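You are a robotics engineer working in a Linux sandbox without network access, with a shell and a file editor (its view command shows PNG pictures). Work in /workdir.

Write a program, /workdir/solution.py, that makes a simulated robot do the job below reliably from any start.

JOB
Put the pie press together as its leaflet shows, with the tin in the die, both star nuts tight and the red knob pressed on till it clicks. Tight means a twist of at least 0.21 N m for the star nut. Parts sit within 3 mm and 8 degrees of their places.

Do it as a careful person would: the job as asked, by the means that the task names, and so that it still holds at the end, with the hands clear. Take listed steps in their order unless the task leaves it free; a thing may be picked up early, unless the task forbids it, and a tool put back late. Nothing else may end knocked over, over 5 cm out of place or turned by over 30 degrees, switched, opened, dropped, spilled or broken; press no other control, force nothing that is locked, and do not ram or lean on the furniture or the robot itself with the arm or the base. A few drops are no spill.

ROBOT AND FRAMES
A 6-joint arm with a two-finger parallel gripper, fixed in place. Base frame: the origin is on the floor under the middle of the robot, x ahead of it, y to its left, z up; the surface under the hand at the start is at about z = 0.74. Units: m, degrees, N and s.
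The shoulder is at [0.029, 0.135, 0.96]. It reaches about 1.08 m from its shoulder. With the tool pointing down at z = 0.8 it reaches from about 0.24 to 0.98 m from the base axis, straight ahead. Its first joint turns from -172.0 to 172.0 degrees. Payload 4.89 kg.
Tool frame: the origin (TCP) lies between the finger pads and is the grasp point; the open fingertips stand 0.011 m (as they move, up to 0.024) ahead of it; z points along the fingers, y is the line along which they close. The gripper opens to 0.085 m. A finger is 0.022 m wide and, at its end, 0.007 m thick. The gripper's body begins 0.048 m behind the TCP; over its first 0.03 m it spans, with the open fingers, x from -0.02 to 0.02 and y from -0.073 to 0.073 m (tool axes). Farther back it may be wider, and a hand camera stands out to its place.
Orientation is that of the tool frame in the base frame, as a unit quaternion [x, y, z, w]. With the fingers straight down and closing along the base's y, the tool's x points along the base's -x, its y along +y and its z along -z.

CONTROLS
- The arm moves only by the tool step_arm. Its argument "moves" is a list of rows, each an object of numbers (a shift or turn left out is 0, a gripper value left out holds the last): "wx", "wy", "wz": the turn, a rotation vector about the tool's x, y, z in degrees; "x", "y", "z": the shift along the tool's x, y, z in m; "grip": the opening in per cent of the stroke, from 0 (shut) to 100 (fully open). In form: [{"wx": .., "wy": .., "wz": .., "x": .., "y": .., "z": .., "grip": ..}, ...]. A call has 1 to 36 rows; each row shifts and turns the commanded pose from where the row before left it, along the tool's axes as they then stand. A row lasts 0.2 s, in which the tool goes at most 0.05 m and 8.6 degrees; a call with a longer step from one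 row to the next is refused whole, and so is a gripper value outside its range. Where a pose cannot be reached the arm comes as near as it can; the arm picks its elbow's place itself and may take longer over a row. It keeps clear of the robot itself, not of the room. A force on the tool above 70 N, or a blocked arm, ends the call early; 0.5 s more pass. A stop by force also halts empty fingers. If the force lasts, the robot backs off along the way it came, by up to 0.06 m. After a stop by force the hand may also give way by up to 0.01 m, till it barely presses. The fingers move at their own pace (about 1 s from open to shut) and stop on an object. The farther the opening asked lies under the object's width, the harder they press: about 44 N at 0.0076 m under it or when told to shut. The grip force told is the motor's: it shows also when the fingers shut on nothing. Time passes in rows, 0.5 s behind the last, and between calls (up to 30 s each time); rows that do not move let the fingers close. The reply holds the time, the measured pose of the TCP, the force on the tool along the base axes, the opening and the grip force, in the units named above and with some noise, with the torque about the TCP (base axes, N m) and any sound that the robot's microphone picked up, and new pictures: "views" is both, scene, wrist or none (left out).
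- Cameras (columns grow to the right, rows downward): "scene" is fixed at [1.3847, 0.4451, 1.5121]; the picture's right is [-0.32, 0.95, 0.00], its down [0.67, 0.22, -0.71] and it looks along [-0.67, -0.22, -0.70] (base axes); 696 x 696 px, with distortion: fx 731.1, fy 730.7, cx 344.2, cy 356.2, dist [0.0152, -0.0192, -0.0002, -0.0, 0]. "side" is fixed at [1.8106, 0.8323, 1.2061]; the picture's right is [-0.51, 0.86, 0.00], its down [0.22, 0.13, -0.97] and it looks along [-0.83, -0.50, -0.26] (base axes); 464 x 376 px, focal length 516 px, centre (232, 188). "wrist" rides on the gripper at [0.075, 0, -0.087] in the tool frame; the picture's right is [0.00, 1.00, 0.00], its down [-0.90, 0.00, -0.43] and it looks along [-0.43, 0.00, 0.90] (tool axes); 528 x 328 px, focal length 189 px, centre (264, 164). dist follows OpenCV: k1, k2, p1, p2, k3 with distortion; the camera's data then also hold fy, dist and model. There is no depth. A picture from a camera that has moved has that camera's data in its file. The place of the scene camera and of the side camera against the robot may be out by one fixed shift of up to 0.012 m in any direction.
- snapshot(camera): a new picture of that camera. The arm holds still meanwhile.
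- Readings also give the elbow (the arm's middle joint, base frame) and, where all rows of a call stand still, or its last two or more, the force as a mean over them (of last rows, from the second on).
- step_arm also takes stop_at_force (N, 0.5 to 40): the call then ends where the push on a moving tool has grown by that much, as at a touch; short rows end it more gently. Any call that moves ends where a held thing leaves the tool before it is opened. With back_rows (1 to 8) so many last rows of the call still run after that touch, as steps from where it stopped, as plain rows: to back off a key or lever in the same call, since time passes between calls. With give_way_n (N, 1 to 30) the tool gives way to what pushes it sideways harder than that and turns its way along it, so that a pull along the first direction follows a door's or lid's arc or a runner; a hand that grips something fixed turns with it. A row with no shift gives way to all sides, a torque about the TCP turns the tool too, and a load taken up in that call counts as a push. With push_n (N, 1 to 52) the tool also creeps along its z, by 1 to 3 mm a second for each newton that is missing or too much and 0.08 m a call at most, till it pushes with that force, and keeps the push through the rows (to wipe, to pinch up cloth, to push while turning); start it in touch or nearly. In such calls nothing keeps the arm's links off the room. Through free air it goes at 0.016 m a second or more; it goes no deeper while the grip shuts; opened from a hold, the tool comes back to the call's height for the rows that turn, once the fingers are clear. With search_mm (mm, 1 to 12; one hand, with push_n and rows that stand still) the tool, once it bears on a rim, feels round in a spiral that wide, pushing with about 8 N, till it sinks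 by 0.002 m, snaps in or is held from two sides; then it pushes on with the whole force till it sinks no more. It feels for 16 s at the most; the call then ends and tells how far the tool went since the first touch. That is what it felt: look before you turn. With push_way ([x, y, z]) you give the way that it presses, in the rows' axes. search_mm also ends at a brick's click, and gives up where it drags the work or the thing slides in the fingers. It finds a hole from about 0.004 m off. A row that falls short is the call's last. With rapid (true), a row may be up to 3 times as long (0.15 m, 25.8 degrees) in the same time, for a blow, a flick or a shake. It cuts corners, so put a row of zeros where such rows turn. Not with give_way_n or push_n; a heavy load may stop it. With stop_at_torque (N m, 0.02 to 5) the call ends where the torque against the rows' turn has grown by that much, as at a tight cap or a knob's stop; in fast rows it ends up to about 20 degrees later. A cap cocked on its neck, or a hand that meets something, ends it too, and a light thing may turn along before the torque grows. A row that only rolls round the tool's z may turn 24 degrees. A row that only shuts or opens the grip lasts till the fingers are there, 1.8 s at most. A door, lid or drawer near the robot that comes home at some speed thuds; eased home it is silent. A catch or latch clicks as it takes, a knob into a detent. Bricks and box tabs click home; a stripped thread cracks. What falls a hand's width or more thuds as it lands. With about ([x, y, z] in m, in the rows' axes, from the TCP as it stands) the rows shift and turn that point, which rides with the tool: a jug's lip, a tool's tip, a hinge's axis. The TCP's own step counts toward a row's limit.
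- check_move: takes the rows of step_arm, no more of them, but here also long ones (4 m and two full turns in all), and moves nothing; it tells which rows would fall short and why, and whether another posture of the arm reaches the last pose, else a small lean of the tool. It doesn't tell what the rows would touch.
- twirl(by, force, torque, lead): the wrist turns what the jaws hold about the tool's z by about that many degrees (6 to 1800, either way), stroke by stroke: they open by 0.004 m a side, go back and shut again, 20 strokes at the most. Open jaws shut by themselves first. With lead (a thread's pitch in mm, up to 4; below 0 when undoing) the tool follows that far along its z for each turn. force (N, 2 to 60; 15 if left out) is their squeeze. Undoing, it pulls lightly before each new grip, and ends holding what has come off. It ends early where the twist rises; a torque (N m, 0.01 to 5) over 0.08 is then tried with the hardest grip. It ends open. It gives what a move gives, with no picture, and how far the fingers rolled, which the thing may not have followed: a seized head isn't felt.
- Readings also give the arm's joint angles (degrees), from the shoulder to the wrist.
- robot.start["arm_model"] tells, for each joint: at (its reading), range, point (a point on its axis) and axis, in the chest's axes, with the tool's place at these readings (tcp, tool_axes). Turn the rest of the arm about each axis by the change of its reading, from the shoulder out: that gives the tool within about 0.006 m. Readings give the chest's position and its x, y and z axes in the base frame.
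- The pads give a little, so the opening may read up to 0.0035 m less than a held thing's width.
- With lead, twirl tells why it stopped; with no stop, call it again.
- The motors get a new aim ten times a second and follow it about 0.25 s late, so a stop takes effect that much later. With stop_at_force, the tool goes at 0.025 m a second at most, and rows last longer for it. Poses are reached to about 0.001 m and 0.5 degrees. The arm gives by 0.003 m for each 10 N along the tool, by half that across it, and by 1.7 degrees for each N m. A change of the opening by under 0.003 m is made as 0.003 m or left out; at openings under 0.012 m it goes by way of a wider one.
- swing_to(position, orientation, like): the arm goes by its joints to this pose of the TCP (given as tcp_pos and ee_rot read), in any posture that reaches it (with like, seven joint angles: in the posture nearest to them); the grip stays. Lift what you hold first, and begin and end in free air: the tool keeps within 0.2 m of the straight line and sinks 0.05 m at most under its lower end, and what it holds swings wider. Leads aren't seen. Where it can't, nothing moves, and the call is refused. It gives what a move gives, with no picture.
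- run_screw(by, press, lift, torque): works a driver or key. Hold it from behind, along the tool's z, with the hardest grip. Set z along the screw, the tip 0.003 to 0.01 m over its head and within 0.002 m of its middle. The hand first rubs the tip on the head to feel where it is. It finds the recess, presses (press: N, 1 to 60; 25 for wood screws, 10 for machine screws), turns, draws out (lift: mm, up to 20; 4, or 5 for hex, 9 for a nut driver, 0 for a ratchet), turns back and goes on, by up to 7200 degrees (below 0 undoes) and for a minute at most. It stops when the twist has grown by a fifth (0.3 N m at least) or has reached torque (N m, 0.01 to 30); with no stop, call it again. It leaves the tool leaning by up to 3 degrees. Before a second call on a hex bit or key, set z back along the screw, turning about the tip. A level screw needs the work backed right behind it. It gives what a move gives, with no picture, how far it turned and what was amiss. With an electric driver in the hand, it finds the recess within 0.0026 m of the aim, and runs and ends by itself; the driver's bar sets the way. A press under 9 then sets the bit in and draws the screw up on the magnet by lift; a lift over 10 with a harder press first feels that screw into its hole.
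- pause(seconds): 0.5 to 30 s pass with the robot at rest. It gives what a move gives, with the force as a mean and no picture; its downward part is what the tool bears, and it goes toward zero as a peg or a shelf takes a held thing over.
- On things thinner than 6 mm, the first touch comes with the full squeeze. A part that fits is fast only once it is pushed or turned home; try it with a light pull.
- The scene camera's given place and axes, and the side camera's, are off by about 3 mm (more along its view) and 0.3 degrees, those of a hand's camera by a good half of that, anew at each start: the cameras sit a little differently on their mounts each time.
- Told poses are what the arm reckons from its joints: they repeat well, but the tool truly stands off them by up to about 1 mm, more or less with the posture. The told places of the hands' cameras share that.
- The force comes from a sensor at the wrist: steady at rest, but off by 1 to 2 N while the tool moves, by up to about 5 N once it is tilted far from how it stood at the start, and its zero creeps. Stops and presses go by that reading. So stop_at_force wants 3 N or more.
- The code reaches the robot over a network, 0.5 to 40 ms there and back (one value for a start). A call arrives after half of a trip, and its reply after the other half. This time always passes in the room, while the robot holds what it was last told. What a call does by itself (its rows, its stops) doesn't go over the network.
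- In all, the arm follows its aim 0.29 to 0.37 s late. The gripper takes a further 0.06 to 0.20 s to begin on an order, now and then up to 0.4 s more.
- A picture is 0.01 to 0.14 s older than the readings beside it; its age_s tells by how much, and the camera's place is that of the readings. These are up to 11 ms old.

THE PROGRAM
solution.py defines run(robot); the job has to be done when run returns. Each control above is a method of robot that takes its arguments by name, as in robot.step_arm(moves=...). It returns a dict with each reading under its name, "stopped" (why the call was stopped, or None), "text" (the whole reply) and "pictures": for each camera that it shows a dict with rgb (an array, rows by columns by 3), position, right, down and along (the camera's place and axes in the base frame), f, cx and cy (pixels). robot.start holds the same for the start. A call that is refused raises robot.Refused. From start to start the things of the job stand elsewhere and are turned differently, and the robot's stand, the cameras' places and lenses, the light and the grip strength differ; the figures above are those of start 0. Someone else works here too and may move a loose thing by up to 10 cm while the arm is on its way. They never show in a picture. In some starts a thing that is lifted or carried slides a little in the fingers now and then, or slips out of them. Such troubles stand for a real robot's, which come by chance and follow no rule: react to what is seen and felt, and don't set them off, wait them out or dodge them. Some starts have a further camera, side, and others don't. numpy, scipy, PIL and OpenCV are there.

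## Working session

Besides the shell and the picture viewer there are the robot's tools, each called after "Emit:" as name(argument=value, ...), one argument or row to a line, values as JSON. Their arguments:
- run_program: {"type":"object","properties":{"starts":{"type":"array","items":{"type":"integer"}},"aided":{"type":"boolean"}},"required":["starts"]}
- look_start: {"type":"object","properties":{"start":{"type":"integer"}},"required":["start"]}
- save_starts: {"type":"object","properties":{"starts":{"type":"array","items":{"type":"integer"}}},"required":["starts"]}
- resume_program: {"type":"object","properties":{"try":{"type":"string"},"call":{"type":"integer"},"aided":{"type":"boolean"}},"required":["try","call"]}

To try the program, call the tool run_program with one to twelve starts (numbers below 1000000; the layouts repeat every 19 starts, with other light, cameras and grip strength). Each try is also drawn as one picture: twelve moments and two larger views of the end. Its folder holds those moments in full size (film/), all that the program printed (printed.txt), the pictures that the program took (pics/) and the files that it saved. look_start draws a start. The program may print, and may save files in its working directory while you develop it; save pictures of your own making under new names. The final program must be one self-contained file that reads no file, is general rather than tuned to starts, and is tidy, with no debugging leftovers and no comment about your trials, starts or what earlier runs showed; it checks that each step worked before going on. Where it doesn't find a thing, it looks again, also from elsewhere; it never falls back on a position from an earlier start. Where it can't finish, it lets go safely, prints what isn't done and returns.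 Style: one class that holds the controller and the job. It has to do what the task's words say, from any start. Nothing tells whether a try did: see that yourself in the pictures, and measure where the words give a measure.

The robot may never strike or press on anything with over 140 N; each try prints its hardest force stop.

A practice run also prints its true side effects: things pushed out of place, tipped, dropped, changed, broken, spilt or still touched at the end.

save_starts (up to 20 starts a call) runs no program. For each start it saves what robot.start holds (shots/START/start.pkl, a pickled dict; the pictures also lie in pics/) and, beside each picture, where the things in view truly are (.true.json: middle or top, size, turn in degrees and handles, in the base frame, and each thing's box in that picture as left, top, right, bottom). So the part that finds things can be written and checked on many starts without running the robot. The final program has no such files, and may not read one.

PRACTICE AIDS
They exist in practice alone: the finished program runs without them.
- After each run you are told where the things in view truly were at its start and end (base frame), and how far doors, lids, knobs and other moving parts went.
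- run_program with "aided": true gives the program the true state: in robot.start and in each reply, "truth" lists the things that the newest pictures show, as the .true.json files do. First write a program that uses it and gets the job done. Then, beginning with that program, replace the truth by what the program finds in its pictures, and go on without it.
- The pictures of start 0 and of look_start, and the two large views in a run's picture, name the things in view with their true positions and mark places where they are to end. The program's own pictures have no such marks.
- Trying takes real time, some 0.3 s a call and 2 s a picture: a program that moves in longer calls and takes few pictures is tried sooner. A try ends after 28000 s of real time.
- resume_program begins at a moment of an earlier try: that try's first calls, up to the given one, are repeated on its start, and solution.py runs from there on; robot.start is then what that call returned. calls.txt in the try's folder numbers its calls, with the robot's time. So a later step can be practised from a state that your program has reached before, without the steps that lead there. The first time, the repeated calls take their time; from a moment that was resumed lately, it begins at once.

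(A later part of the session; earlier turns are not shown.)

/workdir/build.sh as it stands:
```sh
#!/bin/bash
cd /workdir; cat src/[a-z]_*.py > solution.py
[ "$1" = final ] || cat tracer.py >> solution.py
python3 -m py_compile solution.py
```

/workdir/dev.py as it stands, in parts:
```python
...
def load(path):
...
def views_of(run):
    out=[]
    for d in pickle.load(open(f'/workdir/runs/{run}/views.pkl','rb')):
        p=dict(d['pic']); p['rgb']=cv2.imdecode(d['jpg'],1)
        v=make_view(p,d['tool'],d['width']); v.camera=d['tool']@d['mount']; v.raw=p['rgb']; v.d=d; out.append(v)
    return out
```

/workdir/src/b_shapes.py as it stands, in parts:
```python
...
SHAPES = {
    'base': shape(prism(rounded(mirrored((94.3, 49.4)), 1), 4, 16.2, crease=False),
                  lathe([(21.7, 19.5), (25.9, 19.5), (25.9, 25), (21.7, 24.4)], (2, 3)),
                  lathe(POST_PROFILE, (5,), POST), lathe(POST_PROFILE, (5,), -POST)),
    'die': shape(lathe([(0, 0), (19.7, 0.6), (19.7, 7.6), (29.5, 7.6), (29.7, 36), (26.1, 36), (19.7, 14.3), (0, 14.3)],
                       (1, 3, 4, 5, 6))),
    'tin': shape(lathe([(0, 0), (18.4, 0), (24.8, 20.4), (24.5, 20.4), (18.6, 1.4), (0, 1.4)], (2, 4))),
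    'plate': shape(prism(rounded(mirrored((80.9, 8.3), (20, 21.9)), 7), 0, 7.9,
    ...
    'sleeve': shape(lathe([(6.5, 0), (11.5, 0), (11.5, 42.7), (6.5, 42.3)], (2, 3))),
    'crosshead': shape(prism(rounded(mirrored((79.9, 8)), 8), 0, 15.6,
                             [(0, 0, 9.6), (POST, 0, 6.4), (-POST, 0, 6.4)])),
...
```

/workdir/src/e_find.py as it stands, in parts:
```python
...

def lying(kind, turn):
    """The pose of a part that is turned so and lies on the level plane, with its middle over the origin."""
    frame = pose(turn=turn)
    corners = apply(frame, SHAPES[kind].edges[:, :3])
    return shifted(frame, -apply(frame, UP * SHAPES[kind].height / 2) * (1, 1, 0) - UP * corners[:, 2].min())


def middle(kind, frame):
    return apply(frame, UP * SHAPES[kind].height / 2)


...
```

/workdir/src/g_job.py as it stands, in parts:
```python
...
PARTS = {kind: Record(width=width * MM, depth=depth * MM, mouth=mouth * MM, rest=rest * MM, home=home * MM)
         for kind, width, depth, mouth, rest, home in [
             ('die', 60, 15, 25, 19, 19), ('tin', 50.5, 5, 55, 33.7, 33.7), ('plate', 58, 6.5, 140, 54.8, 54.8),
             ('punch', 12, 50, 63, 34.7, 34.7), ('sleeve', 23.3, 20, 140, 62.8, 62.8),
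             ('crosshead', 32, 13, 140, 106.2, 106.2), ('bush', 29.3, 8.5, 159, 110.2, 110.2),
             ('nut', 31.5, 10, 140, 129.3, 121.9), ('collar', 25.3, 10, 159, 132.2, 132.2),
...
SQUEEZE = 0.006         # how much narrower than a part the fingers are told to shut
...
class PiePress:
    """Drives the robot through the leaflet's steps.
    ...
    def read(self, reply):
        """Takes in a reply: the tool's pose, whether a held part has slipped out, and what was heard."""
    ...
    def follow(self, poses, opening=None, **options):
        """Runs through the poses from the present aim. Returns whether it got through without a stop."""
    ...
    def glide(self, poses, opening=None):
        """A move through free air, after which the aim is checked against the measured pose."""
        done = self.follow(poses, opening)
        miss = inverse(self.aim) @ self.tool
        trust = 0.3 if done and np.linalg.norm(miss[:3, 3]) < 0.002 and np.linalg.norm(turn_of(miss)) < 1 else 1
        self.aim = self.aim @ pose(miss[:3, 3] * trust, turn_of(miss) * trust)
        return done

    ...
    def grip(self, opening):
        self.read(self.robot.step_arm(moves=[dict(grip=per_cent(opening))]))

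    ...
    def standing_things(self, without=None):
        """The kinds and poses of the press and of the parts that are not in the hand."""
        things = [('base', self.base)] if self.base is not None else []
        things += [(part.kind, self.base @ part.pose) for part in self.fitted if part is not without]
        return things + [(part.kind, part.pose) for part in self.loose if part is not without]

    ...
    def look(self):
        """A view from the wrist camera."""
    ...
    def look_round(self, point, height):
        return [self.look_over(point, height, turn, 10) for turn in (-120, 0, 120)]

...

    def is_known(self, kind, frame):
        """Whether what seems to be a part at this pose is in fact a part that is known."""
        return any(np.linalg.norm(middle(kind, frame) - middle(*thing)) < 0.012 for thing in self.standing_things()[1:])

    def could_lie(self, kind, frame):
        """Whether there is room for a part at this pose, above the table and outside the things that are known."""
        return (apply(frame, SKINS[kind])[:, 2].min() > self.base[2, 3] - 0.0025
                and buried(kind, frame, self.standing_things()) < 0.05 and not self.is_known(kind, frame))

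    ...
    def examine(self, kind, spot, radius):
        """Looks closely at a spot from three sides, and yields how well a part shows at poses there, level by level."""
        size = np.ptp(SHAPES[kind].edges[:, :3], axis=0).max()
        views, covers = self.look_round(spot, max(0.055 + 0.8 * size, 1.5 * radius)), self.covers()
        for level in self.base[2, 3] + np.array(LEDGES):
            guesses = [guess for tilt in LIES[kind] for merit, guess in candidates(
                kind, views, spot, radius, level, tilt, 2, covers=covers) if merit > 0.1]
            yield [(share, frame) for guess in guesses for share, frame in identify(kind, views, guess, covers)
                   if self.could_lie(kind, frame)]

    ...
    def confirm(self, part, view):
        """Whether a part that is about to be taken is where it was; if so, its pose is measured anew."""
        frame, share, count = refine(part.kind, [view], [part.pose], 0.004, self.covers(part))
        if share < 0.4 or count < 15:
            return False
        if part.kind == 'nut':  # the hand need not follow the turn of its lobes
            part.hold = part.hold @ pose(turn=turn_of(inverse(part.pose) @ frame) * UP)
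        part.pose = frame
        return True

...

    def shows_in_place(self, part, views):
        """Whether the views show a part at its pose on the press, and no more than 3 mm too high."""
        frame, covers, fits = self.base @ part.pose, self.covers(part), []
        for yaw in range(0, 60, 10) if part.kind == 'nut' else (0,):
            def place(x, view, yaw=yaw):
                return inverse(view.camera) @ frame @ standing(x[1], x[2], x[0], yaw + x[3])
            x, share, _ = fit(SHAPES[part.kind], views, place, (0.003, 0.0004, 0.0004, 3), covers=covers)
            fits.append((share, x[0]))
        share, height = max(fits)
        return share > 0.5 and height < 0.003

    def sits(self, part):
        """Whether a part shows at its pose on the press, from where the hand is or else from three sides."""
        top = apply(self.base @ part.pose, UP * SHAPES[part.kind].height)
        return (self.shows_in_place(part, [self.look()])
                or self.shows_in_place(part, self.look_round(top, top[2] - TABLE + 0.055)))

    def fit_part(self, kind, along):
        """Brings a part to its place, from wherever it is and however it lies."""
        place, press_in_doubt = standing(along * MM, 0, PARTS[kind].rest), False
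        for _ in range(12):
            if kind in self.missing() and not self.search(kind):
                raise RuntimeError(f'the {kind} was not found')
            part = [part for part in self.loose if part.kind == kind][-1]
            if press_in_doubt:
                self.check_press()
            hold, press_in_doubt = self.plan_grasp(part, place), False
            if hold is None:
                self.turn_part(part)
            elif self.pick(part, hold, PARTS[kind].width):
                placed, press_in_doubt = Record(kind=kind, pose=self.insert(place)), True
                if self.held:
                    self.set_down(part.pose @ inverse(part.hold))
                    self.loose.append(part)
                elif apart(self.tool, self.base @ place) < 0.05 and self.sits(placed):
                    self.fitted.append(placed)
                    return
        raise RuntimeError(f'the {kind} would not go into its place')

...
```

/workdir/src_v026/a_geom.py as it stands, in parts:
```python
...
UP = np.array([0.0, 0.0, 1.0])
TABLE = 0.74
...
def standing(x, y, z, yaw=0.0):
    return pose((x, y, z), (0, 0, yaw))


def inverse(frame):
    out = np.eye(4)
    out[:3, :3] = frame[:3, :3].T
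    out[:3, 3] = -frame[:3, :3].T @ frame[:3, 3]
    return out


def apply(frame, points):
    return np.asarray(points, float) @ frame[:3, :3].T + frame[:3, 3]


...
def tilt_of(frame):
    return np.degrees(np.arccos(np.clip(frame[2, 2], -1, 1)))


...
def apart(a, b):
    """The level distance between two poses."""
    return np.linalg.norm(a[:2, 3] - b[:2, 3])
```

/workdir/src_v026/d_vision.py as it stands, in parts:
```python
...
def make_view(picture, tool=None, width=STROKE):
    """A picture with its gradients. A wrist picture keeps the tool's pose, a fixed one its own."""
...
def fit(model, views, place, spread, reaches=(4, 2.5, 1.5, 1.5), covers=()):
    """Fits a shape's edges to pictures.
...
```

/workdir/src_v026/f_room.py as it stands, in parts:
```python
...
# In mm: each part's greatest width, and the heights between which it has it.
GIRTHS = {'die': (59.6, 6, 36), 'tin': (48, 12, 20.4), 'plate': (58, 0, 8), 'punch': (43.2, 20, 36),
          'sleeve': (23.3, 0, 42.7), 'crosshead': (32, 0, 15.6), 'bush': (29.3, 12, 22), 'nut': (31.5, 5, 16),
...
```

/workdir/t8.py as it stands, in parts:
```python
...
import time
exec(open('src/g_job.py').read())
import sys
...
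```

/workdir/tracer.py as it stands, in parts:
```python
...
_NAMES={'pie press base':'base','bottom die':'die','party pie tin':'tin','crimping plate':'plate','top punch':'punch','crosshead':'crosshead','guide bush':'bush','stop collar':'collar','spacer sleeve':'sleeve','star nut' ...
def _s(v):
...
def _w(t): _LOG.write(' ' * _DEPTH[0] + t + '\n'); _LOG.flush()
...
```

```bash
cd /workdir && python3 - <<'EOF'
s=open('src/b_shapes.py').read()
s=s.replace("(18.6, 1.4), (0, 1.4)], (2, 4))","(18.6, 1.4), (0, 1.4)], (1, 2, 4))")
open('src/b_shapes.py','w').write(s)
s=open('src/g_job.py').read()
s=s.replace("if share < 0.4 or count < 15:","if share < 0.33 or count < 15:")
open('src/g_job.py','w').write(s)
EOF
cat > t42.py <<'EOF'
from dev import *
import re,collections
def view_of(d):
    p=dict(d['pic']); p['rgb']=cv2.imdecode(d['jpg'],1); v=make_view(p,d['tool'],d['width']); v.camera=d['tool']@d['mount']; return v
R=collections.defaultdict(list)
for f in sorted(glob.glob('runs/019_*/log.txt')+glob.glob('runs/022_*/log.txt')):
    V=pickle.load(open(f.replace('log.txt','views.pkl'),'rb')); T=open(f).read()
    seq=[(k,int(n)) for k,n in re.findall(r'sits (\w+)\n *V(\d+)',T)]
    last={k:n for k,n in seq}
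    for kind,before in (('tin','die'),('crosshead','sleeve'),('collar','nut'),('die',None)):
        for tag,k in (('in',kind),('absent',before)):
            if k not in last: continue
            d=V[last[k]]; v=view_of(d); frame=d['base']@standing(0,0,PARTS[kind].rest)
            cov=[(SHAPES[a],b) for a,b in d['things'] if apart(b,d['tool'])<.2 and a!=kind]
            x,sh,n=fit(SHAPES[kind],[v],lambda x,v: inverse(v.camera)@frame@standing(x[1],x[2],x[0],x[3]),(.003,.0004,.0004,3),covers=cov)
            R[kind,tag].append((sh,x[0]*1000))
for k,v in R.items(): v=np.array(v); print(k,np.round(np.percentile(v[:,0],[0,25,50,100]),2),'dz',np.round(np.percentile(v[:,1],[0,50,100]),1))
EOF
python3 t42.py
```

```text
('tin', 'in') [0.53 0.6  0.63 0.8 ] dz [-3.3 -1.5  1.2]
('tin', 'absent') [0.23 0.34 0.44 0.55] dz [-1.6  0.6  3. ]
('crosshead', 'in') [0.49 0.57 0.59 0.72] dz [-1.5 -0.9 -0.6]
('crosshead', 'absent') [0.08 0.18 0.21 0.28] dz [-1.9  1.6  3.2]
('collar', 'in') [0.59 0.64 0.68 0.78] dz [-1.5  0.1  2. ]
('collar', 'absent') [0.16 0.2  0.22 0.78] dz [-4.7 -2.9  6.7]
('die', 'in') [0.76 0.81 0.85 0.91] dz [0.1 0.7 1.2]
```

```bash
cd /workdir && python3 - <<'EOF'
s=open('src/g_job.py').read()
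s=s.replace("def shows_in_place(self, part, views):","def shows_in_place(self, part, views, least=0.5):")
s=s.replace("return share > 0.5 and height < 0.003","return share > least and height < 0.003")
old=s[s.index("    def sits(self, part):"):s.index("    def fit_part(")]
new='''    def sits(self, part):
        """Whether a part shows at its pose on the press, from where the hand is or else from three sides.

        One that slipped out of the fingers has to show more clearly than one that was let go where it came to rest.
        """
        top = apply(self.base @ part.pose, UP * SHAPES[part.kind].height)
        least = 0.43 if self.width > PARTS[part.kind].width else 0.56
        return (self.shows_in_place(part, [self.look()], least)
                or self.shows_in_place(part, self.look_round(top, top[2] - TABLE + 0.055), least))

'''
s=s.replace(old,new)
old=s[s.index("    def is_known(self"):s.index("    def could_lie(")]
new='''    def is_known(self, kind, frame):
        """Whether what seems to be a part at this pose is in fact a known part of much the same size."""
        return any(np.linalg.norm(middle(kind, frame) - middle(other, where)) < 0.012
                   for other, where in self.standing_things()[1:] if size_of(kind) < 2.5 * size_of(other))

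'''
s=s.replace(old,new)
s=s.replace("""        size = np.ptp(SHAPES[kind].edges[:, :3], axis=0).max()
        views, covers = self.look_round(spot, max(0.055 + 0.8 * size, 1.5 * radius)), self.covers()""","""        views, covers = self.look_round(spot, max(0.055 + 0.8 * size_of(kind), 1.5 * radius)), self.covers()""")
s=s.replace("known part of much the same size.","known part that could pass for it.")
open('src/g_job.py','w').write(s)
s=open('src/e_find.py').read()
s=s.replace('''def lying(kind, turn):''','''def size_of(kind):
    return np.ptp(SHAPES[kind].edges[:, :3], axis=0).max()


def lying(kind, turn):''')
open('src/e_find.py','w').write(s)
s=open('src/f_room.py').read()
s=s.replace("'die': (59.6, 6, 36)","'die': (59.6, 8, 36)")
open('src/f_room.py','w').write(s)
EOF
awk 'length>120{print FILENAME": "FNR}' src/*.py; cat exp.sh; cat sumlog.sh
cat > x6.py <<'EOF'
_TRAVEL, _INSERT, _SEARCH = PiePress.travel, PiePress.insert, PiePress.search
def truth_of(j, kind):
    return [(t['centre'], t['tilt']) for t in j.robot.step_arm(moves=[{}], views='both')['truth'] if _NAMES.get(t['name']) == kind]
def experiment(j):
    import os, re
    start = int(re.search(r'start(\d+)', os.getcwd()).group(1)); rng = np.random.default_rng(start); done = set()
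    def drop_on_way(goal, opening=None):
        del j.travel
        path = []; j.glide = lambda poses, opening=None: path.extend(poses) or True; _TRAVEL(j, goal); del j.glide
        n = int(rng.integers(2, max(len(path) - 1, 3))); w = j.held.width
        j.glide(path[:n - 1])
        if j.held:
            _w('INJECT DROP ' + j.held.kind)
            j.follow(path[n - 1:n + 2] or [path[-1]], w + .012); j.aim = j.tool; j.held = None
            j.grip(w - SQUEEZE)
        return False
    def insert(place):
        if len(j.fitted) not in done and rng.random() < .45: j.travel = drop_on_way
        done.add(len(j.fitted))
        return _INSERT(j, place)
    def search(kind):
        r = _SEARCH(j, kind); part = j.loose[-1] if r else None
        _w('TRUTH %s %s found %s' % (kind, truth_of(j, kind), part and (_s(middle(kind, part.pose)), round(tilt_of(part.pose)))))
        return r
    j.insert, j.search = insert, search
    j.tighten_nuts = lambda: setattr(j, 'twist', 9.)
    j.press_knob = lambda knob: None
    try: _ASSEMBLE(j); _w('RESULT ok')
    except Exception as e: _w('RESULT ERR %s at %d' % (e, len(j.fitted))); _w(traceback.format_exc())
_ASSEMBLE = PiePress.assemble
EOF
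```

```text
#!/bin/bash
# exp.sh file: solution = modules + tracer + experiment(job)
cd /workdir; cat src/[a-z]_*.py tracer.py $1 > solution.py; echo 'PiePress.run = experiment' >> solution.py; python3 -m py_compile solution.py
#!/bin/bash
# sumlog.sh RUN: one line per start with the unusual events
for d in runs/$1_start*; do echo "$(basename $d): $(grep -E '^(DONE|END)' $d/log.txt | tr '\n' ' ') | $(grep -oE '^ *(search \w+|turn_part \w+|check_press|set_down|INJECT DROP \w+)|left the tool|leant on|blocked|ush_n=8|Traceback' $d/log.txt | sed 's/^ *//' | uniq -c | awk '{c=$1; $1=""; printf "%s%s,", $0, (c>1?" x" c:"")}') | nuts $(grep -A900 tighten_nuts $d/log.txt | grep -E '^ = [0-9.e-]+$' | tr -d '=()\n' | sed 's/True/T/g; s/False/F/g')"; done
```

```bash
cd /workdir && ./exp.sh x6.py && tail -3 solution.py
```

```text
    except Exception as e: _w('RESULT ERR %s at %d' % (e, len(j.fitted))); _w(traceback.format_exc())
_ASSEMBLE = PiePress.assemble
PiePress.run = experiment
```

Emit:
run_program(
  starts=[109,110,111,112,113,114,115,116,117,118,119,120],
  aided=true,
)

```text
start 109: the simulator could not run this start; take another

start 110: the program ran to its end; ended at 774 s after 304 calls; force stops 0; side effects: none; picture: runs/028_start110/film.png
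truly, at the start (base frame, m): pie press base middle [0.686, 0.171, 0.81], turned 175.0 degrees; bottom die middle [0.912, 0.231, 0.758], turned 136.0 degrees; party pie tin middle [0.961, 0.097, 0.751], turned 22.0 degrees; crimping plate middle [0.821, 0.347, 0.756], turned 166.0 degrees; top punch middle [0.532, 0.215, 0.802], turned -54.0 degrees; crosshead middle [0.576, 0.346, 0.748], turned 177.0 degrees; guide bush middle [0.493, 0.04, 0.751], turned 60.0 degrees; stop collar middle [0.76, 0.005, 0.746], turned 103.0 degrees; spacer sleeve middle [0.831, 0.234, 0.761], turned -68.0 degrees; spacer sleeve middle [0.84, 0.157, 0.761], turned 31.0 degrees; star nut middle [0.501, 0.132, 0.748], turned 38.0 degrees; star nut middle [0.603, 0.264, 0.748], turned 81.0 degrees; palm knob middle [0.687, 0.063, 0.757], turned 123.0 degrees; pie press leaflet middle [0.729, -0.139, 0.873], turned 176.0 degrees
truly, at the end (base frame, m): pie press base middle [0.686, 0.171, 0.81], turned 175.0 degrees; bottom die middle [0.686, 0.171, 0.777], turned 176.0 degrees; party pie tin middle [0.686, 0.171, 0.784], turned 33.0 degrees; crimping plate middle [0.686, 0.171, 0.799], turned 175.0 degrees; top punch middle [0.686, 0.171, 0.837], turned -58.0 degrees; crosshead middle [0.687, 0.171, 0.854], turned 175.0 degrees; guide bush middle [0.665, 0.065, 0.752], turned -82.0 degrees; stop collar middle [0.76, 0.005, 0.746], turned 103.0 degrees; spacer sleeve middle [0.615, 0.177, 0.824], turned -68.0 degrees; spacer sleeve middle [0.759, 0.165, 0.824], turned -130.0 degrees; star nut middle [0.501, 0.132, 0.748], turned 38.0 degrees; star nut middle [0.603, 0.264, 0.748], turned 81.0 degrees; palm knob middle [0.702, 0.051, 0.757], turned 127.0 degrees; plate rest middle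 [0.821, 0.346, 0.746], turned 166.0 degrees; pie press leaflet middle [0.729, -0.139, 0.873], turned 176.0 degrees; white pastry box lid flap middle [1.012, 0.235, 0.741], turned to 0.0 degrees (shut 90.0, open 0.0)
truly, parts that move: white pastry box lid flap turns from 90 (shut) to 0 (open) degrees: 0 at the start, 0 to 0 on the way, 0 at the end; white pastry box lid turns from 90 (shut) to 0 (open) degrees: 0 at the start, 0 to 0 on the way, 0 at the end; white pastry box left lid wing turns from 90 (shut) to 0 (open) degrees: 0 at the start, 0 to 0 on the way, 0 at the end; white pastry box right lid wing turns from 90 (shut) to 0 (open) degrees: 0 at the start, 0 to 0 on the way, 0 at the end

start 111: the program ran to its end; ended at 700 s after 178 calls; force stops 0; side effects: none; picture: runs/028_start111/film.png
truly, at the start (base frame, m): pie press base middle [0.616, 0.123, 0.81], turned -92.0 degrees; bottom die middle [0.842, 0.155, 0.758], turned -103.0 degrees; party pie tin middle [0.764, -0.012, 0.751], turned -18.0 degrees; crimping plate middle [0.723, 0.308, 0.756], turned -178.0 degrees; top punch middle [0.584, -0.04, 0.802], turned -65.0 degrees; crosshead middle [0.524, 0.286, 0.748], turned 166.0 degrees; guide bush middle [0.73, 0.187, 0.751], turned 24.0 degrees; stop collar middle [0.469, 0.084, 0.746], turned 38.0 degrees; spacer sleeve middle [0.95, -0.051, 0.761], turned 101.0 degrees; spacer sleeve middle [0.756, 0.131, 0.761], turned -93.0 degrees; star nut middle [0.504, 0.186, 0.748], turned -25.0 degrees; star nut middle [0.442, -0.021, 0.748], turned 30.0 degrees; palm knob middle [0.807, 0.081, 0.757], turned 90.0 degrees
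truly, at the end (base frame, m): pie press base middle [0.616, 0.123, 0.81], turned -92.0 degrees; bottom die middle [0.737, 0.189, 0.758], turned 117.0 degrees; party pie tin middle [0.764, -0.012, 0.751], turned -18.0 degrees; crimping plate middle [0.723, 0.308, 0.756], turned -178.0 degrees; top punch middle [0.584, -0.04, 0.802], turned -65.0 degrees; crosshead middle [0.524, 0.286, 0.748], turned 166.0 degrees; guide bush middle [0.734, 0.188, 0.751], turned 27.0 degrees; stop collar middle [0.469, 0.084, 0.746], turned 38.0 degrees; spacer sleeve middle [0.95, -0.051, 0.761], turned 101.0 degrees; spacer sleeve middle [0.756, 0.131, 0.761], turned -93.0 degrees; star nut middle [0.504, 0.186, 0.748], turned -25.0 degrees; star nut middle [0.442, -0.021, 0.748], turned 30.0 degrees; palm knob middle [0.807, 0.081, 0.757], turned 90.0 degrees; plate rest middle [0.723, 0.308, 0.746], turned -178.0 degrees; pie press leaflet middle [0.684, -0.193, 0.873], turned 176.0 degrees; white pastry box lid flap middle [1.012, 0.185, 0.741], turned to 0.0 degrees (shut 90.0, open 0.0)
truly, parts that move: white pastry box lid flap turns from 90 (shut) to 0 (open) degrees: 0 at the start, 0 to 0 on the way, 0 at the end; white pastry box lid turns from 90 (shut) to 0 (open) degrees: 0 at the start, 0 to 0 on the way, 0 at the end; white pastry box left lid wing turns from 90 (shut) to 0 (open) degrees: 0 at the start, 0 to 0 on the way, 0 at the end; white pastry box right lid wing turns from 90 (shut) to 0 (open) degrees: 0 at the start, 0 to 0 on the way, 0 at the end

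start 112: the program ran to its end; ended at 464 s after 177 calls; force stops 0; side effects: none; picture: runs/028_start112/film.png
truly, at the start (base frame, m): pie press base middle [0.742, 0.171, 0.81], turned 179.0 degrees; bottom die middle [0.968, 0.268, 0.758], turned 16.0 degrees; party pie tin middle [0.781, 0.06, 0.751], turned -56.0 degrees; crimping plate middle [0.799, 0.354, 0.756], turned -175.0 degrees; top punch middle [0.685, 0.056, 0.802], turned -146.0 degrees; crosshead middle [0.585, 0.247, 0.748], turned -93.0 degrees; guide bush middle [0.517, 0.303, 0.751], turned 107.0 degrees; stop collar middle [0.516, 0.188, 0.746], turned -149.0 degrees; spacer sleeve middle [0.828, 0.277, 0.761], turned 160.0 degrees; spacer sleeve middle [0.954, 0.086, 0.761], turned -148.0 degrees; star nut middle [0.673, 0.284, 0.748], turned -167.0 degrees; star nut middle [0.589, 0.075, 0.748], turned -154.0 degrees; palm knob middle [0.9, 0.084, 0.757], turned 96.0 degrees
truly, at the end (base frame, m): pie press base middle [0.742, 0.171, 0.81], turned 179.0 degrees; bottom die middle [0.743, 0.171, 0.777], turned -81.0 degrees; party pie tin middle [0.743, 0.171, 0.784], turned -28.0 degrees; crimping plate middle [0.778, 0.269, 0.744], turned -180.0 degrees; top punch middle [0.685, 0.056, 0.802], turned -146.0 degrees; crosshead middle [0.585, 0.247, 0.748], turned -93.0 degrees; guide bush middle [0.517, 0.303, 0.751], turned 107.0 degrees; stop collar middle [0.516, 0.188, 0.746], turned -149.0 degrees; spacer sleeve middle [0.84, 0.308, 0.761], turned 166.0 degrees; spacer sleeve middle [0.954, 0.086, 0.761], turned -148.0 degrees; star nut middle [0.658, 0.295, 0.748], turned -161.0 degrees; star nut middle [0.589, 0.075, 0.748], turned -154.0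 degrees; palm knob middle [0.9, 0.084, 0.757], turned 96.0 degrees; plate rest middle [0.799, 0.354, 0.746], turned -175.0 degrees; pie press leaflet middle [0.813, -0.109, 0.873], turned -179.0 degrees; white pastry box lid flap middle [1.062, 0.235, 0.741], turned to 0.0 degrees (shut 90.0, open 0.0)
truly, parts that move: white pastry box lid flap turns from 90 (shut) to 0 (open) degrees: 0 at the start, 0 to 0 on the way, 0 at the end; white pastry box lid turns from 90 (shut) to 0 (open) degrees: 0 at the start, 0 to 0 on the way, 0 at the end; white pastry box right lid wing turns from 90 (shut) to 0 (open) degrees: 0 at the start, 0 to 0 on the way, 0 at the end

start 113: the program ran to its end; ended at 1156 s after 500 calls; force stops 0; side effects: none; picture: runs/028_start113/film.png
truly, at the start (base frame, m): pie press base middle [0.611, 0.106, 0.81], turned 179.0 degrees; bottom die middle [0.871, 0.157, 0.758], turned 82.0 degrees; party pie tin middle [0.947, -0.051, 0.751], turned -5.0 degrees; crimping plate middle [0.806, 0.298, 0.756], turned 166.0 degrees; top punch middle [0.794, 0.082, 0.802], turned 74.0 degrees; crosshead middle [0.506, 0.29, 0.748], turned 180.0 degrees; guide bush middle [0.525, 0.341, 0.751], turned 161.0 degrees; stop collar middle [0.559, 0.205, 0.746], turned 99.0 degrees; spacer sleeve middle [0.792, -0.009, 0.761], turned 88.0 degrees; spacer sleeve middle [0.745, 0.171, 0.761], turned 50.0 degrees; star nut middle [0.498, 0.227, 0.748], turned 70.0 degrees; star nut middle [0.437, 0.097, 0.748], turned -65.0 degrees; palm knob middle [0.475, 0.009, 0.757], turned 36.0 degrees
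truly, at the end (base frame, m): pie press base middle [0.611, 0.107, 0.81], turned 179.0 degrees; bottom die middle [0.611, 0.107, 0.777], turned 75.0 degrees; party pie tin middle [0.612, 0.107, 0.784], turned 72.0 degrees; crimping plate middle [0.612, 0.107, 0.799], turned 179.0 degrees; top punch middle [0.612, 0.106, 0.837], turned 74.0 degrees; crosshead middle [0.612, 0.107, 0.854], turned 179.0 degrees; guide bush middle [0.611, 0.107, 0.861], turned 125.0 degrees; stop collar middle [0.612, 0.106, 0.878], turned 44.0 degrees; spacer sleeve middle [0.683, 0.106, 0.824], turned 105.0 degrees; spacer sleeve middle [0.54, 0.108, 0.824], turned -173.0 degrees; star nut middle [0.539, 0.108, 0.877], turned 59.0 degrees; star nut middle [0.683, 0.105, 0.877], turned -60.0 degrees; palm knob middle [0.612, 0.106, 0.905], turned 56.0 degrees; pie press leaflet middle [0.638, -0.166, 0.873], turned -179.0 degrees; plate rest middle [0.806, 0.298, 0.746], turned 166.0 degrees; white pastry box lid flap middle [0.962, 0.185, 0.741], turned to 0.0 degrees (shut 90.0, open 0.0)
truly, parts that move: white pastry box lid flap turns from 90 (shut) to 0 (open) degrees: 0 at the start, 0 to 0 on the way, 0 at the end; white pastry box left lid wing turns from 90 (shut) to 0 (open) degrees: 0 at the start, 0 to 0 on the way, 0 at the end; white pastry box lid turns from 90 (shut) to 0 (open) degrees: 0 at the start, 0 to 0 on the way, 0 at the end; white pastry box right lid wing turns from 90 (shut) to 0 (open) degrees: 0 at the start, 0 to 0 on the way, 0 at the end

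start 114: the program ran to its end; ended at 574 s after 213 calls; force stops 0; side effects: none; picture: runs/028_start114/film.png
truly, at the start (base frame, m): pie press base middle [0.721, 0.183, 0.81], turned 180.0 degrees; bottom die middle [0.892, 0.14, 0.758], turned 63.0 degrees; party pie tin middle [1.021, 0.079, 0.751], turned -23.0 degrees; crimping plate middle [0.933, 0.305, 0.756], turned 169.0 degrees; top punch middle [0.651, 0.037, 0.802], turned -112.0 degrees; crosshead middle [0.646, 0.37, 0.748], turned -177.0 degrees; guide bush middle [0.508, 0.004, 0.751], turned 119.0 degrees; stop collar middle [0.581, 0.269, 0.746], turned -45.0 degrees; spacer sleeve middle [0.93, 0.057, 0.761], turned 63.0 degrees; spacer sleeve middle [0.959, 0.219, 0.761], turned -143.0 degrees; star nut middle [0.797, 0.293, 0.748], turned 10.0 degrees; star nut middle [0.514, 0.214, 0.748], turned 7.0 degrees; palm knob middle [0.787, 0.029, 0.757], turned -135.0 degrees
truly, at the end (base frame, m): pie press base middle [0.721, 0.183, 0.81], turned 180.0 degrees; bottom die middle [0.72, 0.183, 0.777], turned 92.0 degrees; party pie tin middle [0.72, 0.183, 0.784], turned -10.0 degrees; crimping plate middle [0.721, 0.183, 0.802], turned 180.0 degrees; top punch middle [0.722, 0.184, 0.837], turned -98.0 degrees; crosshead middle [0.646, 0.37, 0.748], turned -177.0 degrees; guide bush middle [0.508, 0.004, 0.751], turned 119.0 degrees; stop collar middle [0.581, 0.269, 0.746], turned -45.0 degrees; spacer sleeve middle [1.146, 0.021, 0.754], turned 83.0 degrees; spacer sleeve middle [0.793, 0.183, 0.821], turned -147.0 degrees; star nut middle [0.797, 0.293, 0.748], turned 10.0 degrees; star nut middle [0.514, 0.214, 0.748], turned 7.0 degrees; palm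 knob middle [0.787, 0.029, 0.757], turned -135.0 degrees; plate rest middle [0.933, 0.306, 0.746], turned 169.0 degrees; white pastry box lid flap middle [1.062, 0.235, 0.741], turned to 0.0 degrees (shut 90.0, open 0.0); pie press leaflet middle [0.773, -0.127, 0.873], turned 179.0 degrees
truly, parts that move: white pastry box lid flap turns from 90 (shut) to 0 (open) degrees: 0 at the start, 0 to 0 on the way, 0 at the end; white pastry box lid turns from 90 (shut) to 0 (open) degrees: 0 at the start, 0 to 0 on the way, 0 at the end; white pastry box left lid wing turns from 90 (shut) to 0 (open) degrees: 0 at the start, 0 to 0 on the way, 0 at the end; white pastry box right lid wing turns from 90 (shut) to 0 (open) degrees: 0 at the start, 0 to 0 on the way, 0 at the end

start 115: the program ran to its end; ended at 1314 s after 474 calls; force stops 0; side effects: press nut on the floor; picture: runs/028_start115/film.png
truly, at the start (base frame, m): pie press base middle [0.669, 0.185, 0.81], turned -177.0 degrees; bottom die middle [0.645, 0.053, 0.758], turned 78.0 degrees; party pie tin middle [0.848, 0.04, 0.751], turned 79.0 degrees; crimping plate middle [0.802, 0.312, 0.756], turned -170.0 degrees; top punch middle [0.457, 0.044, 0.802], turned -55.0 degrees; crosshead middle [0.581, 0.341, 0.748], turned 179.0 degrees; guide bush middle [0.712, 0.393, 0.751], turned 150.0 degrees; stop collar middle [0.561, 0.092, 0.746], turned 132.0 degrees; spacer sleeve middle [0.806, 0.107, 0.761], turned -48.0 degrees; spacer sleeve middle [0.871, 0.135, 0.761], turned -65.0 degrees; star nut middle [0.437, 0.376, 0.748], turned -127.0 degrees; star nut middle [0.512, 0.23, 0.748], turned 70.0 degrees; palm knob middle [0.634, 0.283, 0.757], turned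 105.0 degrees; pie press leaflet middle [0.713, -0.124, 0.873], turned 178.0 degrees; plate rest middle [0.802, 0.312, 0.746], turned -170.0 degrees
truly, at the end (base frame, m): pie press base middle [0.669, 0.185, 0.81], turned -177.0 degrees; bottom die middle [0.668, 0.186, 0.777], turned 147.0 degrees; party pie tin middle [0.668, 0.186, 0.784], turned 80.0 degrees; crimping plate middle [0.668, 0.185, 0.799], turned -177.0 degrees; top punch middle [0.669, 0.185, 0.837], turned -37.0 degrees; crosshead middle [0.668, 0.185, 0.854], turned -177.0 degrees; guide bush middle [0.669, 0.185, 0.861], turned -15.0 degrees; stop collar middle [0.561, 0.092, 0.746], turned 132.0 degrees; spacer sleeve middle [0.597, 0.181, 0.824], turned -37.0 degrees; spacer sleeve middle [0.741, 0.189, 0.824], turned -70.0 degrees; star nut middle [0.531, 0.619, 0.008], turned -1.0 degrees; star nut middle [0.74, 0.189, 0.877], turned 78.0 degrees; palm knob middle [0.61, 0.291, 0.757], turned 57.0 degrees; plate rest middle [0.802, 0.312, 0.746], turned -170.0 degrees; pie press leaflet middle [0.713, -0.124, 0.873], turned 178.0 degrees; white pastry box lid flap middle [1.012, 0.235, 0.741], turned to 0.0 degrees (shut 90.0, open 0.0)
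truly, parts that move: white pastry box lid flap turns from 90 (shut) to 0 (open) degrees: 0 at the start, 0 to 0 on the way, 0 at the end; white pastry box lid turns from 90 (shut) to 0 (open) degrees: 0 at the start, 0 to 0 on the way, 0 at the end; white pastry box right lid wing turns from 90 (shut) to 0 (open) degrees: 0 at the start, 0 to 0 on the way, 0 at the end; white pastry box left lid wing turns from 90 (shut) to 0 (open) degrees: 0 at the start, 0 to 0 on the way, 0 at the end

start 116: the program ran to its end; ended at 1796 s after 696 calls; force stops 0; side effects: none; picture: runs/028_start116/film.png
truly, at the start (base frame, m): pie press base middle [0.653, 0.114, 0.81], turned 180.0 degrees; bottom die middle [0.737, -0.032, 0.758], turned 15.0 degrees; party pie tin middle [0.846, 0.002, 0.751], turned -140.0 degrees; crimping plate middle [0.863, 0.196, 0.756], turned 170.0 degrees; top punch middle [0.624, -0.021, 0.802], turned -107.0 degrees; crosshead middle [0.495, 0.312, 0.748], turned -178.0 degrees; guide bush middle [0.687, 0.231, 0.751], turned -96.0 degrees; stop collar middle [0.532, -0.069, 0.746], turned -51.0 degrees; spacer sleeve middle [0.832, 0.111, 0.761], turned -140.0 degrees; spacer sleeve middle [0.928, 0.114, 0.761], turned -154.0 degrees; star nut middle [0.481, 0.008, 0.748], turned -56.0 degrees; star nut middle [0.454, 0.156, 0.748], turned 51.0 degrees; palm knob middle [0.588, 0.233, 0.757], turned 102.0 degrees
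truly, at the end (base frame, m): pie press base middle [0.653, 0.114, 0.81], turned 180.0 degrees; bottom die middle [0.654, 0.115, 0.777], turned -84.0 degrees; party pie tin middle [0.653, 0.115, 0.784], turned -123.0 degrees; crimping plate middle [0.653, 0.114, 0.799], turned 180.0 degrees; top punch middle [0.653, 0.114, 0.837], turned -92.0 degrees; crosshead middle [0.653, 0.114, 0.854], turned 180.0 degrees; guide bush middle [0.653, 0.114, 0.861], turned -96.0 degrees; stop collar middle [0.653, 0.114, 0.878], turned 10.0 degrees; spacer sleeve middle [0.725, 0.114, 0.824], turned -107.0 degrees; spacer sleeve middle [0.581, 0.114, 0.824], turned 106.0 degrees; star nut middle [0.725, 0.114, 0.877], turned -180.0 degrees; star nut middle [0.581, 0.115, 0.877], turned 0.0 degrees; palm knob middle [0.654, 0.114, 0.905], turned -19.0 degrees; plate rest middle [0.863, 0.196, 0.746], turned 170.0 degrees; pie press leaflet middle [0.628, -0.212, 0.873], turned -179.0 degrees; white pastry box lid flap middle [1.012, 0.185, 0.741], turned to 0.0 degrees (shut 90.0, open 0.0)
truly, parts that move: white pastry box lid flap turns from 90 (shut) to 0 (open) degrees: 0 at the start, 0 to 0 on the way, 0 at the end; white pastry box lid turns from 90 (shut) to 0 (open) degrees: 0 at the start, 0 to 0 on the way, 0 at the end; white pastry box left lid wing turns from 90 (shut) to 0 (open) degrees: 0 at the start, 0 to 0 on the way, 0 at the end; white pastry box right lid wing turns from 90 (shut) to 0 (open) degrees: 0 at the start, 0 to 0 on the way, 0 at the end

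start 117: the program ran to its end; ended at 1710 s after 603 calls; force stops 0; side effects: press nut on the floor; picture: runs/028_start117/film.png
truly, at the start (base frame, m): pie press base middle [0.696, 0.067, 0.81], turned -13.0 degrees; bottom die middle [0.906, 0.098, 0.758], turned 95.0 degrees; party pie tin middle [0.944, 0.184, 0.751], turned -45.0 degrees; crimping plate middle [0.807, 0.338, 0.756], turned -168.0 degrees; top punch middle [0.457, -0.065, 0.802], turned -74.0 degrees; crosshead middle [0.576, 0.314, 0.748], turned -169.0 degrees; guide bush middle [0.449, 0.369, 0.751], turned -10.0 degrees; stop collar middle [0.454, 0.259, 0.746], turned 115.0 degrees; spacer sleeve middle [0.859, 0.209, 0.761], turned 140.0 degrees; spacer sleeve middle [0.978, 0.059, 0.761], turned -62.0 degrees; star nut middle [0.525, 0.094, 0.748], turned 64.0 degrees; star nut middle [0.648, 0.21, 0.748], turned -133.0 degrees; palm knob middle [0.537, 0.183, 0.757], turned -163.0 degrees; pie press leaflet middle [0.739, -0.141, 0.873], turned 178.0 degrees; plate rest middle [0.807, 0.338, 0.746], turned -168.0 degrees
truly, at the end (base frame, m): pie press base middle [0.696, 0.067, 0.81], turned -13.0 degrees; bottom die middle [0.696, 0.067, 0.777], turned -22.0 degrees; party pie tin middle [0.696, 0.067, 0.784], turned -57.0 degrees; crimping plate middle [0.696, 0.067, 0.799], turned 167.0 degrees; top punch middle [0.696, 0.067, 0.837], turned -55.0 degrees; crosshead middle [0.696, 0.067, 0.854], turned 167.0 degrees; guide bush middle [0.696, 0.067, 0.861], turned 22.0 degrees; stop collar middle [0.454, 0.259, 0.746], turned 115.0 degrees; spacer sleeve middle [0.766, 0.051, 0.824], turned 163.0 degrees; spacer sleeve middle [0.626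, 0.084, 0.824], turned -89.0 degrees; star nut middle [0.525, 0.094, 0.748], turned 64.0 degrees; star nut middle [1.457, 1.535, 0.008], turned 87.0 degrees; palm knob middle [0.537, 0.183, 0.757], turned -163.0 degrees; pie press leaflet middle [0.739, -0.141, 0.873], turned 178.0 degrees; plate rest middle [0.807, 0.338, 0.746], turned -168.0 degrees; white pastry box lid flap middle [1.012, 0.235, 0.741], turned to 0.0 degrees (shut 90.0, open 0.0)
truly, parts that move: white pastry box lid flap turns from 90 (shut) to 0 (open) degrees: 0 at the start, 0 to 0 on the way, 0 at the end; white pastry box left lid wing turns from 90 (shut) to 0 (open) degrees: 0 at the start, 0 to 0 on the way, 0 at the end; white pastry box lid turns from 90 (shut) to 0 (open) degrees: 0 at the start, 0 to 0 on the way, 0 at the end; white pastry box right lid wing turns from 90 (shut) to 0 (open) degrees: 0 at the start, 0 to 0 on the way, 0 at the end

start 118: the program ran to its end; ended at 1263 s after 533 calls; force stops 0; side effects: none; picture: runs/028_start118/film.png
truly, at the start (base frame, m): pie press base middle [0.607, 0.157, 0.81], turned -171.0 degrees; bottom die middle [0.782, 0.173, 0.758], turned -31.0 degrees; party pie tin middle [0.871, -0.011, 0.751], turned 43.0 degrees; crimping plate middle [0.758, 0.323, 0.756], turned -180.0 degrees; top punch middle [0.435, 0.078, 0.802], turned 61.0 degrees; crosshead middle [0.466, 0.341, 0.748], turned -178.0 degrees; guide bush middle [0.441, 0.257, 0.751], turned -31.0 degrees; stop collar middle [0.514, 0.277, 0.746], turned -86.0 degrees; spacer sleeve middle [0.792, -0.018, 0.761], turned -17.0 degrees; spacer sleeve middle [0.701, 0.012, 0.761], turned -85.0 degrees; star nut middle [0.598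, 0.293, 0.748], turned 42.0 degrees; star nut middle [0.593, 0.035, 0.748], turned 69.0 degrees; palm knob middle [0.52, 0.013, 0.757], turned -179.0 degrees; plate rest middle [0.758, 0.323, 0.746], turned -180.0 degrees; pie press leaflet middle [0.56, -0.158, 0.873], turned 179.0 degrees
truly, at the end (base frame, m): pie press base middle [0.607, 0.157, 0.81], turned -171.0 degrees; bottom die middle [0.607, 0.157, 0.777], turned -37.0 degrees; party pie tin middle [0.607, 0.158, 0.784], turned 65.0 degrees; crimping plate middle [0.607, 0.157, 0.799], turned -171.0 degrees; top punch middle [0.607, 0.157, 0.837], turned 85.0 degrees; crosshead middle [0.607, 0.157, 0.854], turned -171.0 degrees; guide bush middle [0.607, 0.157, 0.861], turned 78.0 degrees; stop collar middle [0.607, 0.158, 0.878], turned -101.0 degrees; spacer sleeve middle [0.678, 0.169, 0.824], turned 26.0 degrees; spacer sleeve middle [0.536, 0.146, 0.824], turned -77.0 degrees; star nut middle [0.536, 0.146, 0.877], turned 39.0 degrees; star nut middle [0.678, 0.168, 0.877], turned -96.0 degrees; palm knob middle [0.607, 0.157, 0.905], turned -132.0 degrees; plate rest middle [0.758, 0.331, 0.746], turned -172.0 degrees; pie press leaflet middle [0.56, -0.159, 0.873], turned 179.0 degrees; white pastry box lid flap middle [0.912, 0.235, 0.741], turned to 0.0 degrees (shut 90.0, open 0.0)
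truly, parts that move: white pastry box lid flap turns from 90 (shut) to 0 (open) degrees: 0 at the start, 0 to 0 on the way, 0 at the end; white pastry box lid turns from 90 (shut) to 0 (open) degrees: 0 at the start, 0 to 0 on the way, 0 at the end; white pastry box left lid wing turns from 90 (shut) to 0 (open) degrees: 0 at the start, 0 to 0 on the way, 0 at the end; white pastry box right lid wing turns from 90 (shut) to 0 (open) degrees: 0 at the start, 0 to 0 on the way, 0 at the end

start 119: the program ran to its end; ended at 512 s after 162 calls; force stops 0; side effects: none; picture: runs/028_start119/film.png
truly, at the start (base frame, m): pie press base middle [0.7, 0.156, 0.81], turned 178.0 degrees; bottom die middle [0.977, -0.04, 0.758], turned 63.0 degrees; party pie tin middle [0.874, -0.014, 0.751], turned 19.0 degrees; crimping plate middle [0.814, 0.275, 0.756], turned -172.0 degrees; top punch middle [0.502, 0.143, 0.802], turned 174.0 degrees; crosshead middle [0.597, 0.275, 0.748], turned -15.0 degrees; guide bush middle [0.52, -0.002, 0.751], turned 163.0 degrees; stop collar middle [0.561, 0.097, 0.746], turned 15.0 degrees; spacer sleeve middle [0.919, 0.2, 0.761], turned 8.0 degrees; spacer sleeve middle [0.879, 0.151, 0.761], turned -159.0 degrees; star nut middle [0.468, -0.052, 0.748], turned -85.0 degrees; star nut middle [0.424, 0.039, 0.748], turned 38.0 degrees; palm knob middle [0.752, 0.061, 0.757], turned 6.0 degrees
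truly, at the end (base frame, m): pie press base middle [0.7, 0.156, 0.81], turned 178.0 degrees; bottom die middle [0.699, 0.155, 0.777], turned 124.0 degrees; party pie tin middle [0.699, 0.155, 0.784], turned 32.0 degrees; crimping plate middle [0.7, 0.156, 0.799], turned 178.0 degrees; top punch middle [0.565, 0.145, 0.782], turned 138.0 degrees; crosshead middle [0.597, 0.275, 0.748], turned -15.0 degrees; guide bush middle [0.52, -0.002, 0.751], turned 163.0 degrees; stop collar middle [0.561, 0.097, 0.746], turned 15.0 degrees; spacer sleeve middle [0.919, 0.2, 0.761], turned 8.0 degrees; spacer sleeve middle [0.879, 0.151, 0.761], turned -159.0 degrees; star nut middle [0.468, -0.052, 0.748], turned -85.0 degrees; star nut middle [0.424, 0.039, 0.748], turned 38.0 degrees; palm knob middle [0.752, 0.061, 0.757], turned 6.0 degrees; plate rest middle [0.815, 0.275, 0.746], turned -172.0 degrees; white pastry box lid flap middle [1.012, 0.185, 0.741], turned to 0.0 degrees (shut 90.0, open 0.0); pie press leaflet middle [0.741, -0.192, 0.873], turned 180.0 degrees
truly, parts that move: white pastry box lid flap turns from 90 (shut) to 0 (open) degrees: 0 at the start, 0 to 0 on the way, 0 at the end; white pastry box lid turns from 90 (shut) to 0 (open) degrees: 0 at the start, 0 to 0 on the way, 0 at the end; white pastry box left lid wing turns from 90 (shut) to 0 (open) degrees: 0 at the start, 0 to 0 on the way, 0 at the end; white pastry box right lid wing turns from 90 (shut) to 0 (open) degrees: 0 at the start, 0 to 0 on the way, 0 at the end

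start 120: the program ran to its end; ended at 1205 s after 504 calls; force stops 0; side effects: none; picture: runs/028_start120/film.png
truly, at the start (base frame, m): pie press base middle [0.683, 0.186, 0.81], turned -175.0 degrees; bottom die middle [0.867, 0.218, 0.758], turned -177.0 degrees; party pie tin middle [0.846, 0.056, 0.751], turned 66.0 degrees; crimping plate middle [0.795, 0.33, 0.756], turned -165.0 degrees; top punch middle [0.464, 0.187, 0.802], turned -25.0 degrees; crosshead middle [0.511, 0.33, 0.748], turned 174.0 degrees; guide bush middle [0.539, 0.215, 0.751], turned 148.0 degrees; stop collar middle [0.56, 0.393, 0.746], turned 75.0 degrees; spacer sleeve middle [0.882, 0.157, 0.761], turned -5.0 degrees; spacer sleeve middle [0.588, 0.08, 0.761], turned -83.0 degrees; star nut middle [0.448, 0.094, 0.748], turned -124.0 degrees; star nut middle [0.742, 0.036, 0.748], turned 134.0 degrees; palm knob middle [0.971, 0.039, 0.757], turned -159.0 degrees; pie press leaflet middle [0.666, -0.12, 0.873], turned -178.0 degrees; plate rest middle [0.795, 0.33, 0.746], turned -165.0 degrees
truly, at the end (base frame, m): pie press base middle [0.683, 0.186, 0.81], turned -175.0 degrees; bottom die middle [0.683, 0.186, 0.777], turned -98.0 degrees; party pie tin middle [0.683, 0.186, 0.784], turned 48.0 degrees; crimping plate middle [0.683, 0.186, 0.799], turned -175.0 degrees; top punch middle [0.683, 0.185, 0.837], turned -20.0 degrees; crosshead middle [0.683, 0.186, 0.854], turned -176.0 degrees; guide bush middle [0.683, 0.185, 0.861], turned 47.0 degrees; stop collar middle [0.683, 0.186, 0.878], turned -16.0 degrees; spacer sleeve middle [0.755, 0.192, 0.824], turned 3.0 degrees; spacer sleeve middle [0.612, 0.18, 0.824], turned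 -77.0 degrees; star nut middle [0.611, 0.18, 0.877], turned 49.0 degrees; star nut middle [0.755, 0.192, 0.877], turned 140.0 degrees; palm knob middle [1.138, -0.026, 0.758], turned -109.0 degrees; plate rest middle [0.795, 0.33, 0.746], turned -165.0 degrees; white pastry box lid flap middle [1.012, 0.235, 0.741], turned to 0.0 degrees (shut 90.0, open 0.0); pie press leaflet middle [0.666, -0.12, 0.873], turned -178.0 degrees
truly, parts that move: white pastry box lid flap turns from 90 (shut) to 0 (open) degrees: 0 at the start, 0 to 0 on the way, 0 at the end; white pastry box lid turns from 90 (shut) to 0 (open) degrees: 0 at the start, 0 to 0 on the way, 0 at the end; white pastry box left lid wing turns from 90 (shut) to 0 (open) degrees: 0 at the start, 0 to 0 on the way, 0 at the end; white pastry box right lid wing turns from 90 (shut) to 0 (open) degrees: 0 at the start, 0 to 0 on the way, 0 at the end
```

```bash
cd /workdir
./build.sh final; for s in 110 111 112 113 114 115 116 117 118 119 120; do echo "$s drops=$(grep -c 'INJECT\|left the tool' runs/028_start$s/log.txt) $(grep -h '^ *RESULT' runs/028_start$s/log.txt | cut -c1-100) | $(grep -h TRUTH runs/028_start$s/log.txt | tail -1 | sed 's/^ *//' | cut -c1-150)"; done
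```

```text
110 drops=3 RESULT ERR the bush was not found at 7 | TRUTH bush [([0.665, 0.065, 0.752], 63)] found None
111 drops=1 RESULT ERR the die was not found at 0 | TRUTH die [([0.737, 0.189, 0.758], 180)] found None
112 drops=2 RESULT ERR the plate lies where the hand cannot take it at 2 | TRUTH plate [([0.778, 0.269, 0.744], 0)] found ('[0.7779, 0.2693, 0.7436]', 0)
113 drops=5 RESULT ok | TRUTH knob [([0.474, 0.009, 0.757], 0)] found ('[0.4734, 0.00914, 0.7571]', 0)
114 drops=2 RESULT ERR the sleeve was not found at 5 | TRUTH sleeve [([1.146, 0.021, 0.754], 83), ([0.793, 0.183, 0.821], 2)] found None
115 drops=5 RESULT ERR the nut lies where the hand cannot take it at 9 | TRUTH nut [([0.531, 0.619, 0.008], 180), ([0.74, 0.189, 0.877], 0)] found ('[0.5572, -0.04666, 0.7749]', 90)
116 drops=6 RESULT ok | TRUTH knob [([0.851, 0.015, 0.757], 0)] found ('[0.8511, 0.01516, 0.7575]', 0)
117 drops=8 RESULT ERR the nut was not found at 8 | TRUTH nut [([0.525, 0.094, 0.748], 0), ([1.457, 1.535, 0.008], 180)] found None
118 drops=7 RESULT ok | TRUTH knob [([0.667, 0.017, 0.757], 0)] found ('[0.6676, 0.01762, 0.7576]', 0)
119 drops=1 RESULT ERR the punch was not found at 3 | TRUTH punch [([0.565, 0.145, 0.782], 62)] found None
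120 drops=7 RESULT ERR the knob was not found at 11 | TRUTH knob [([1.138, -0.026, 0.758], 65)] found None
```

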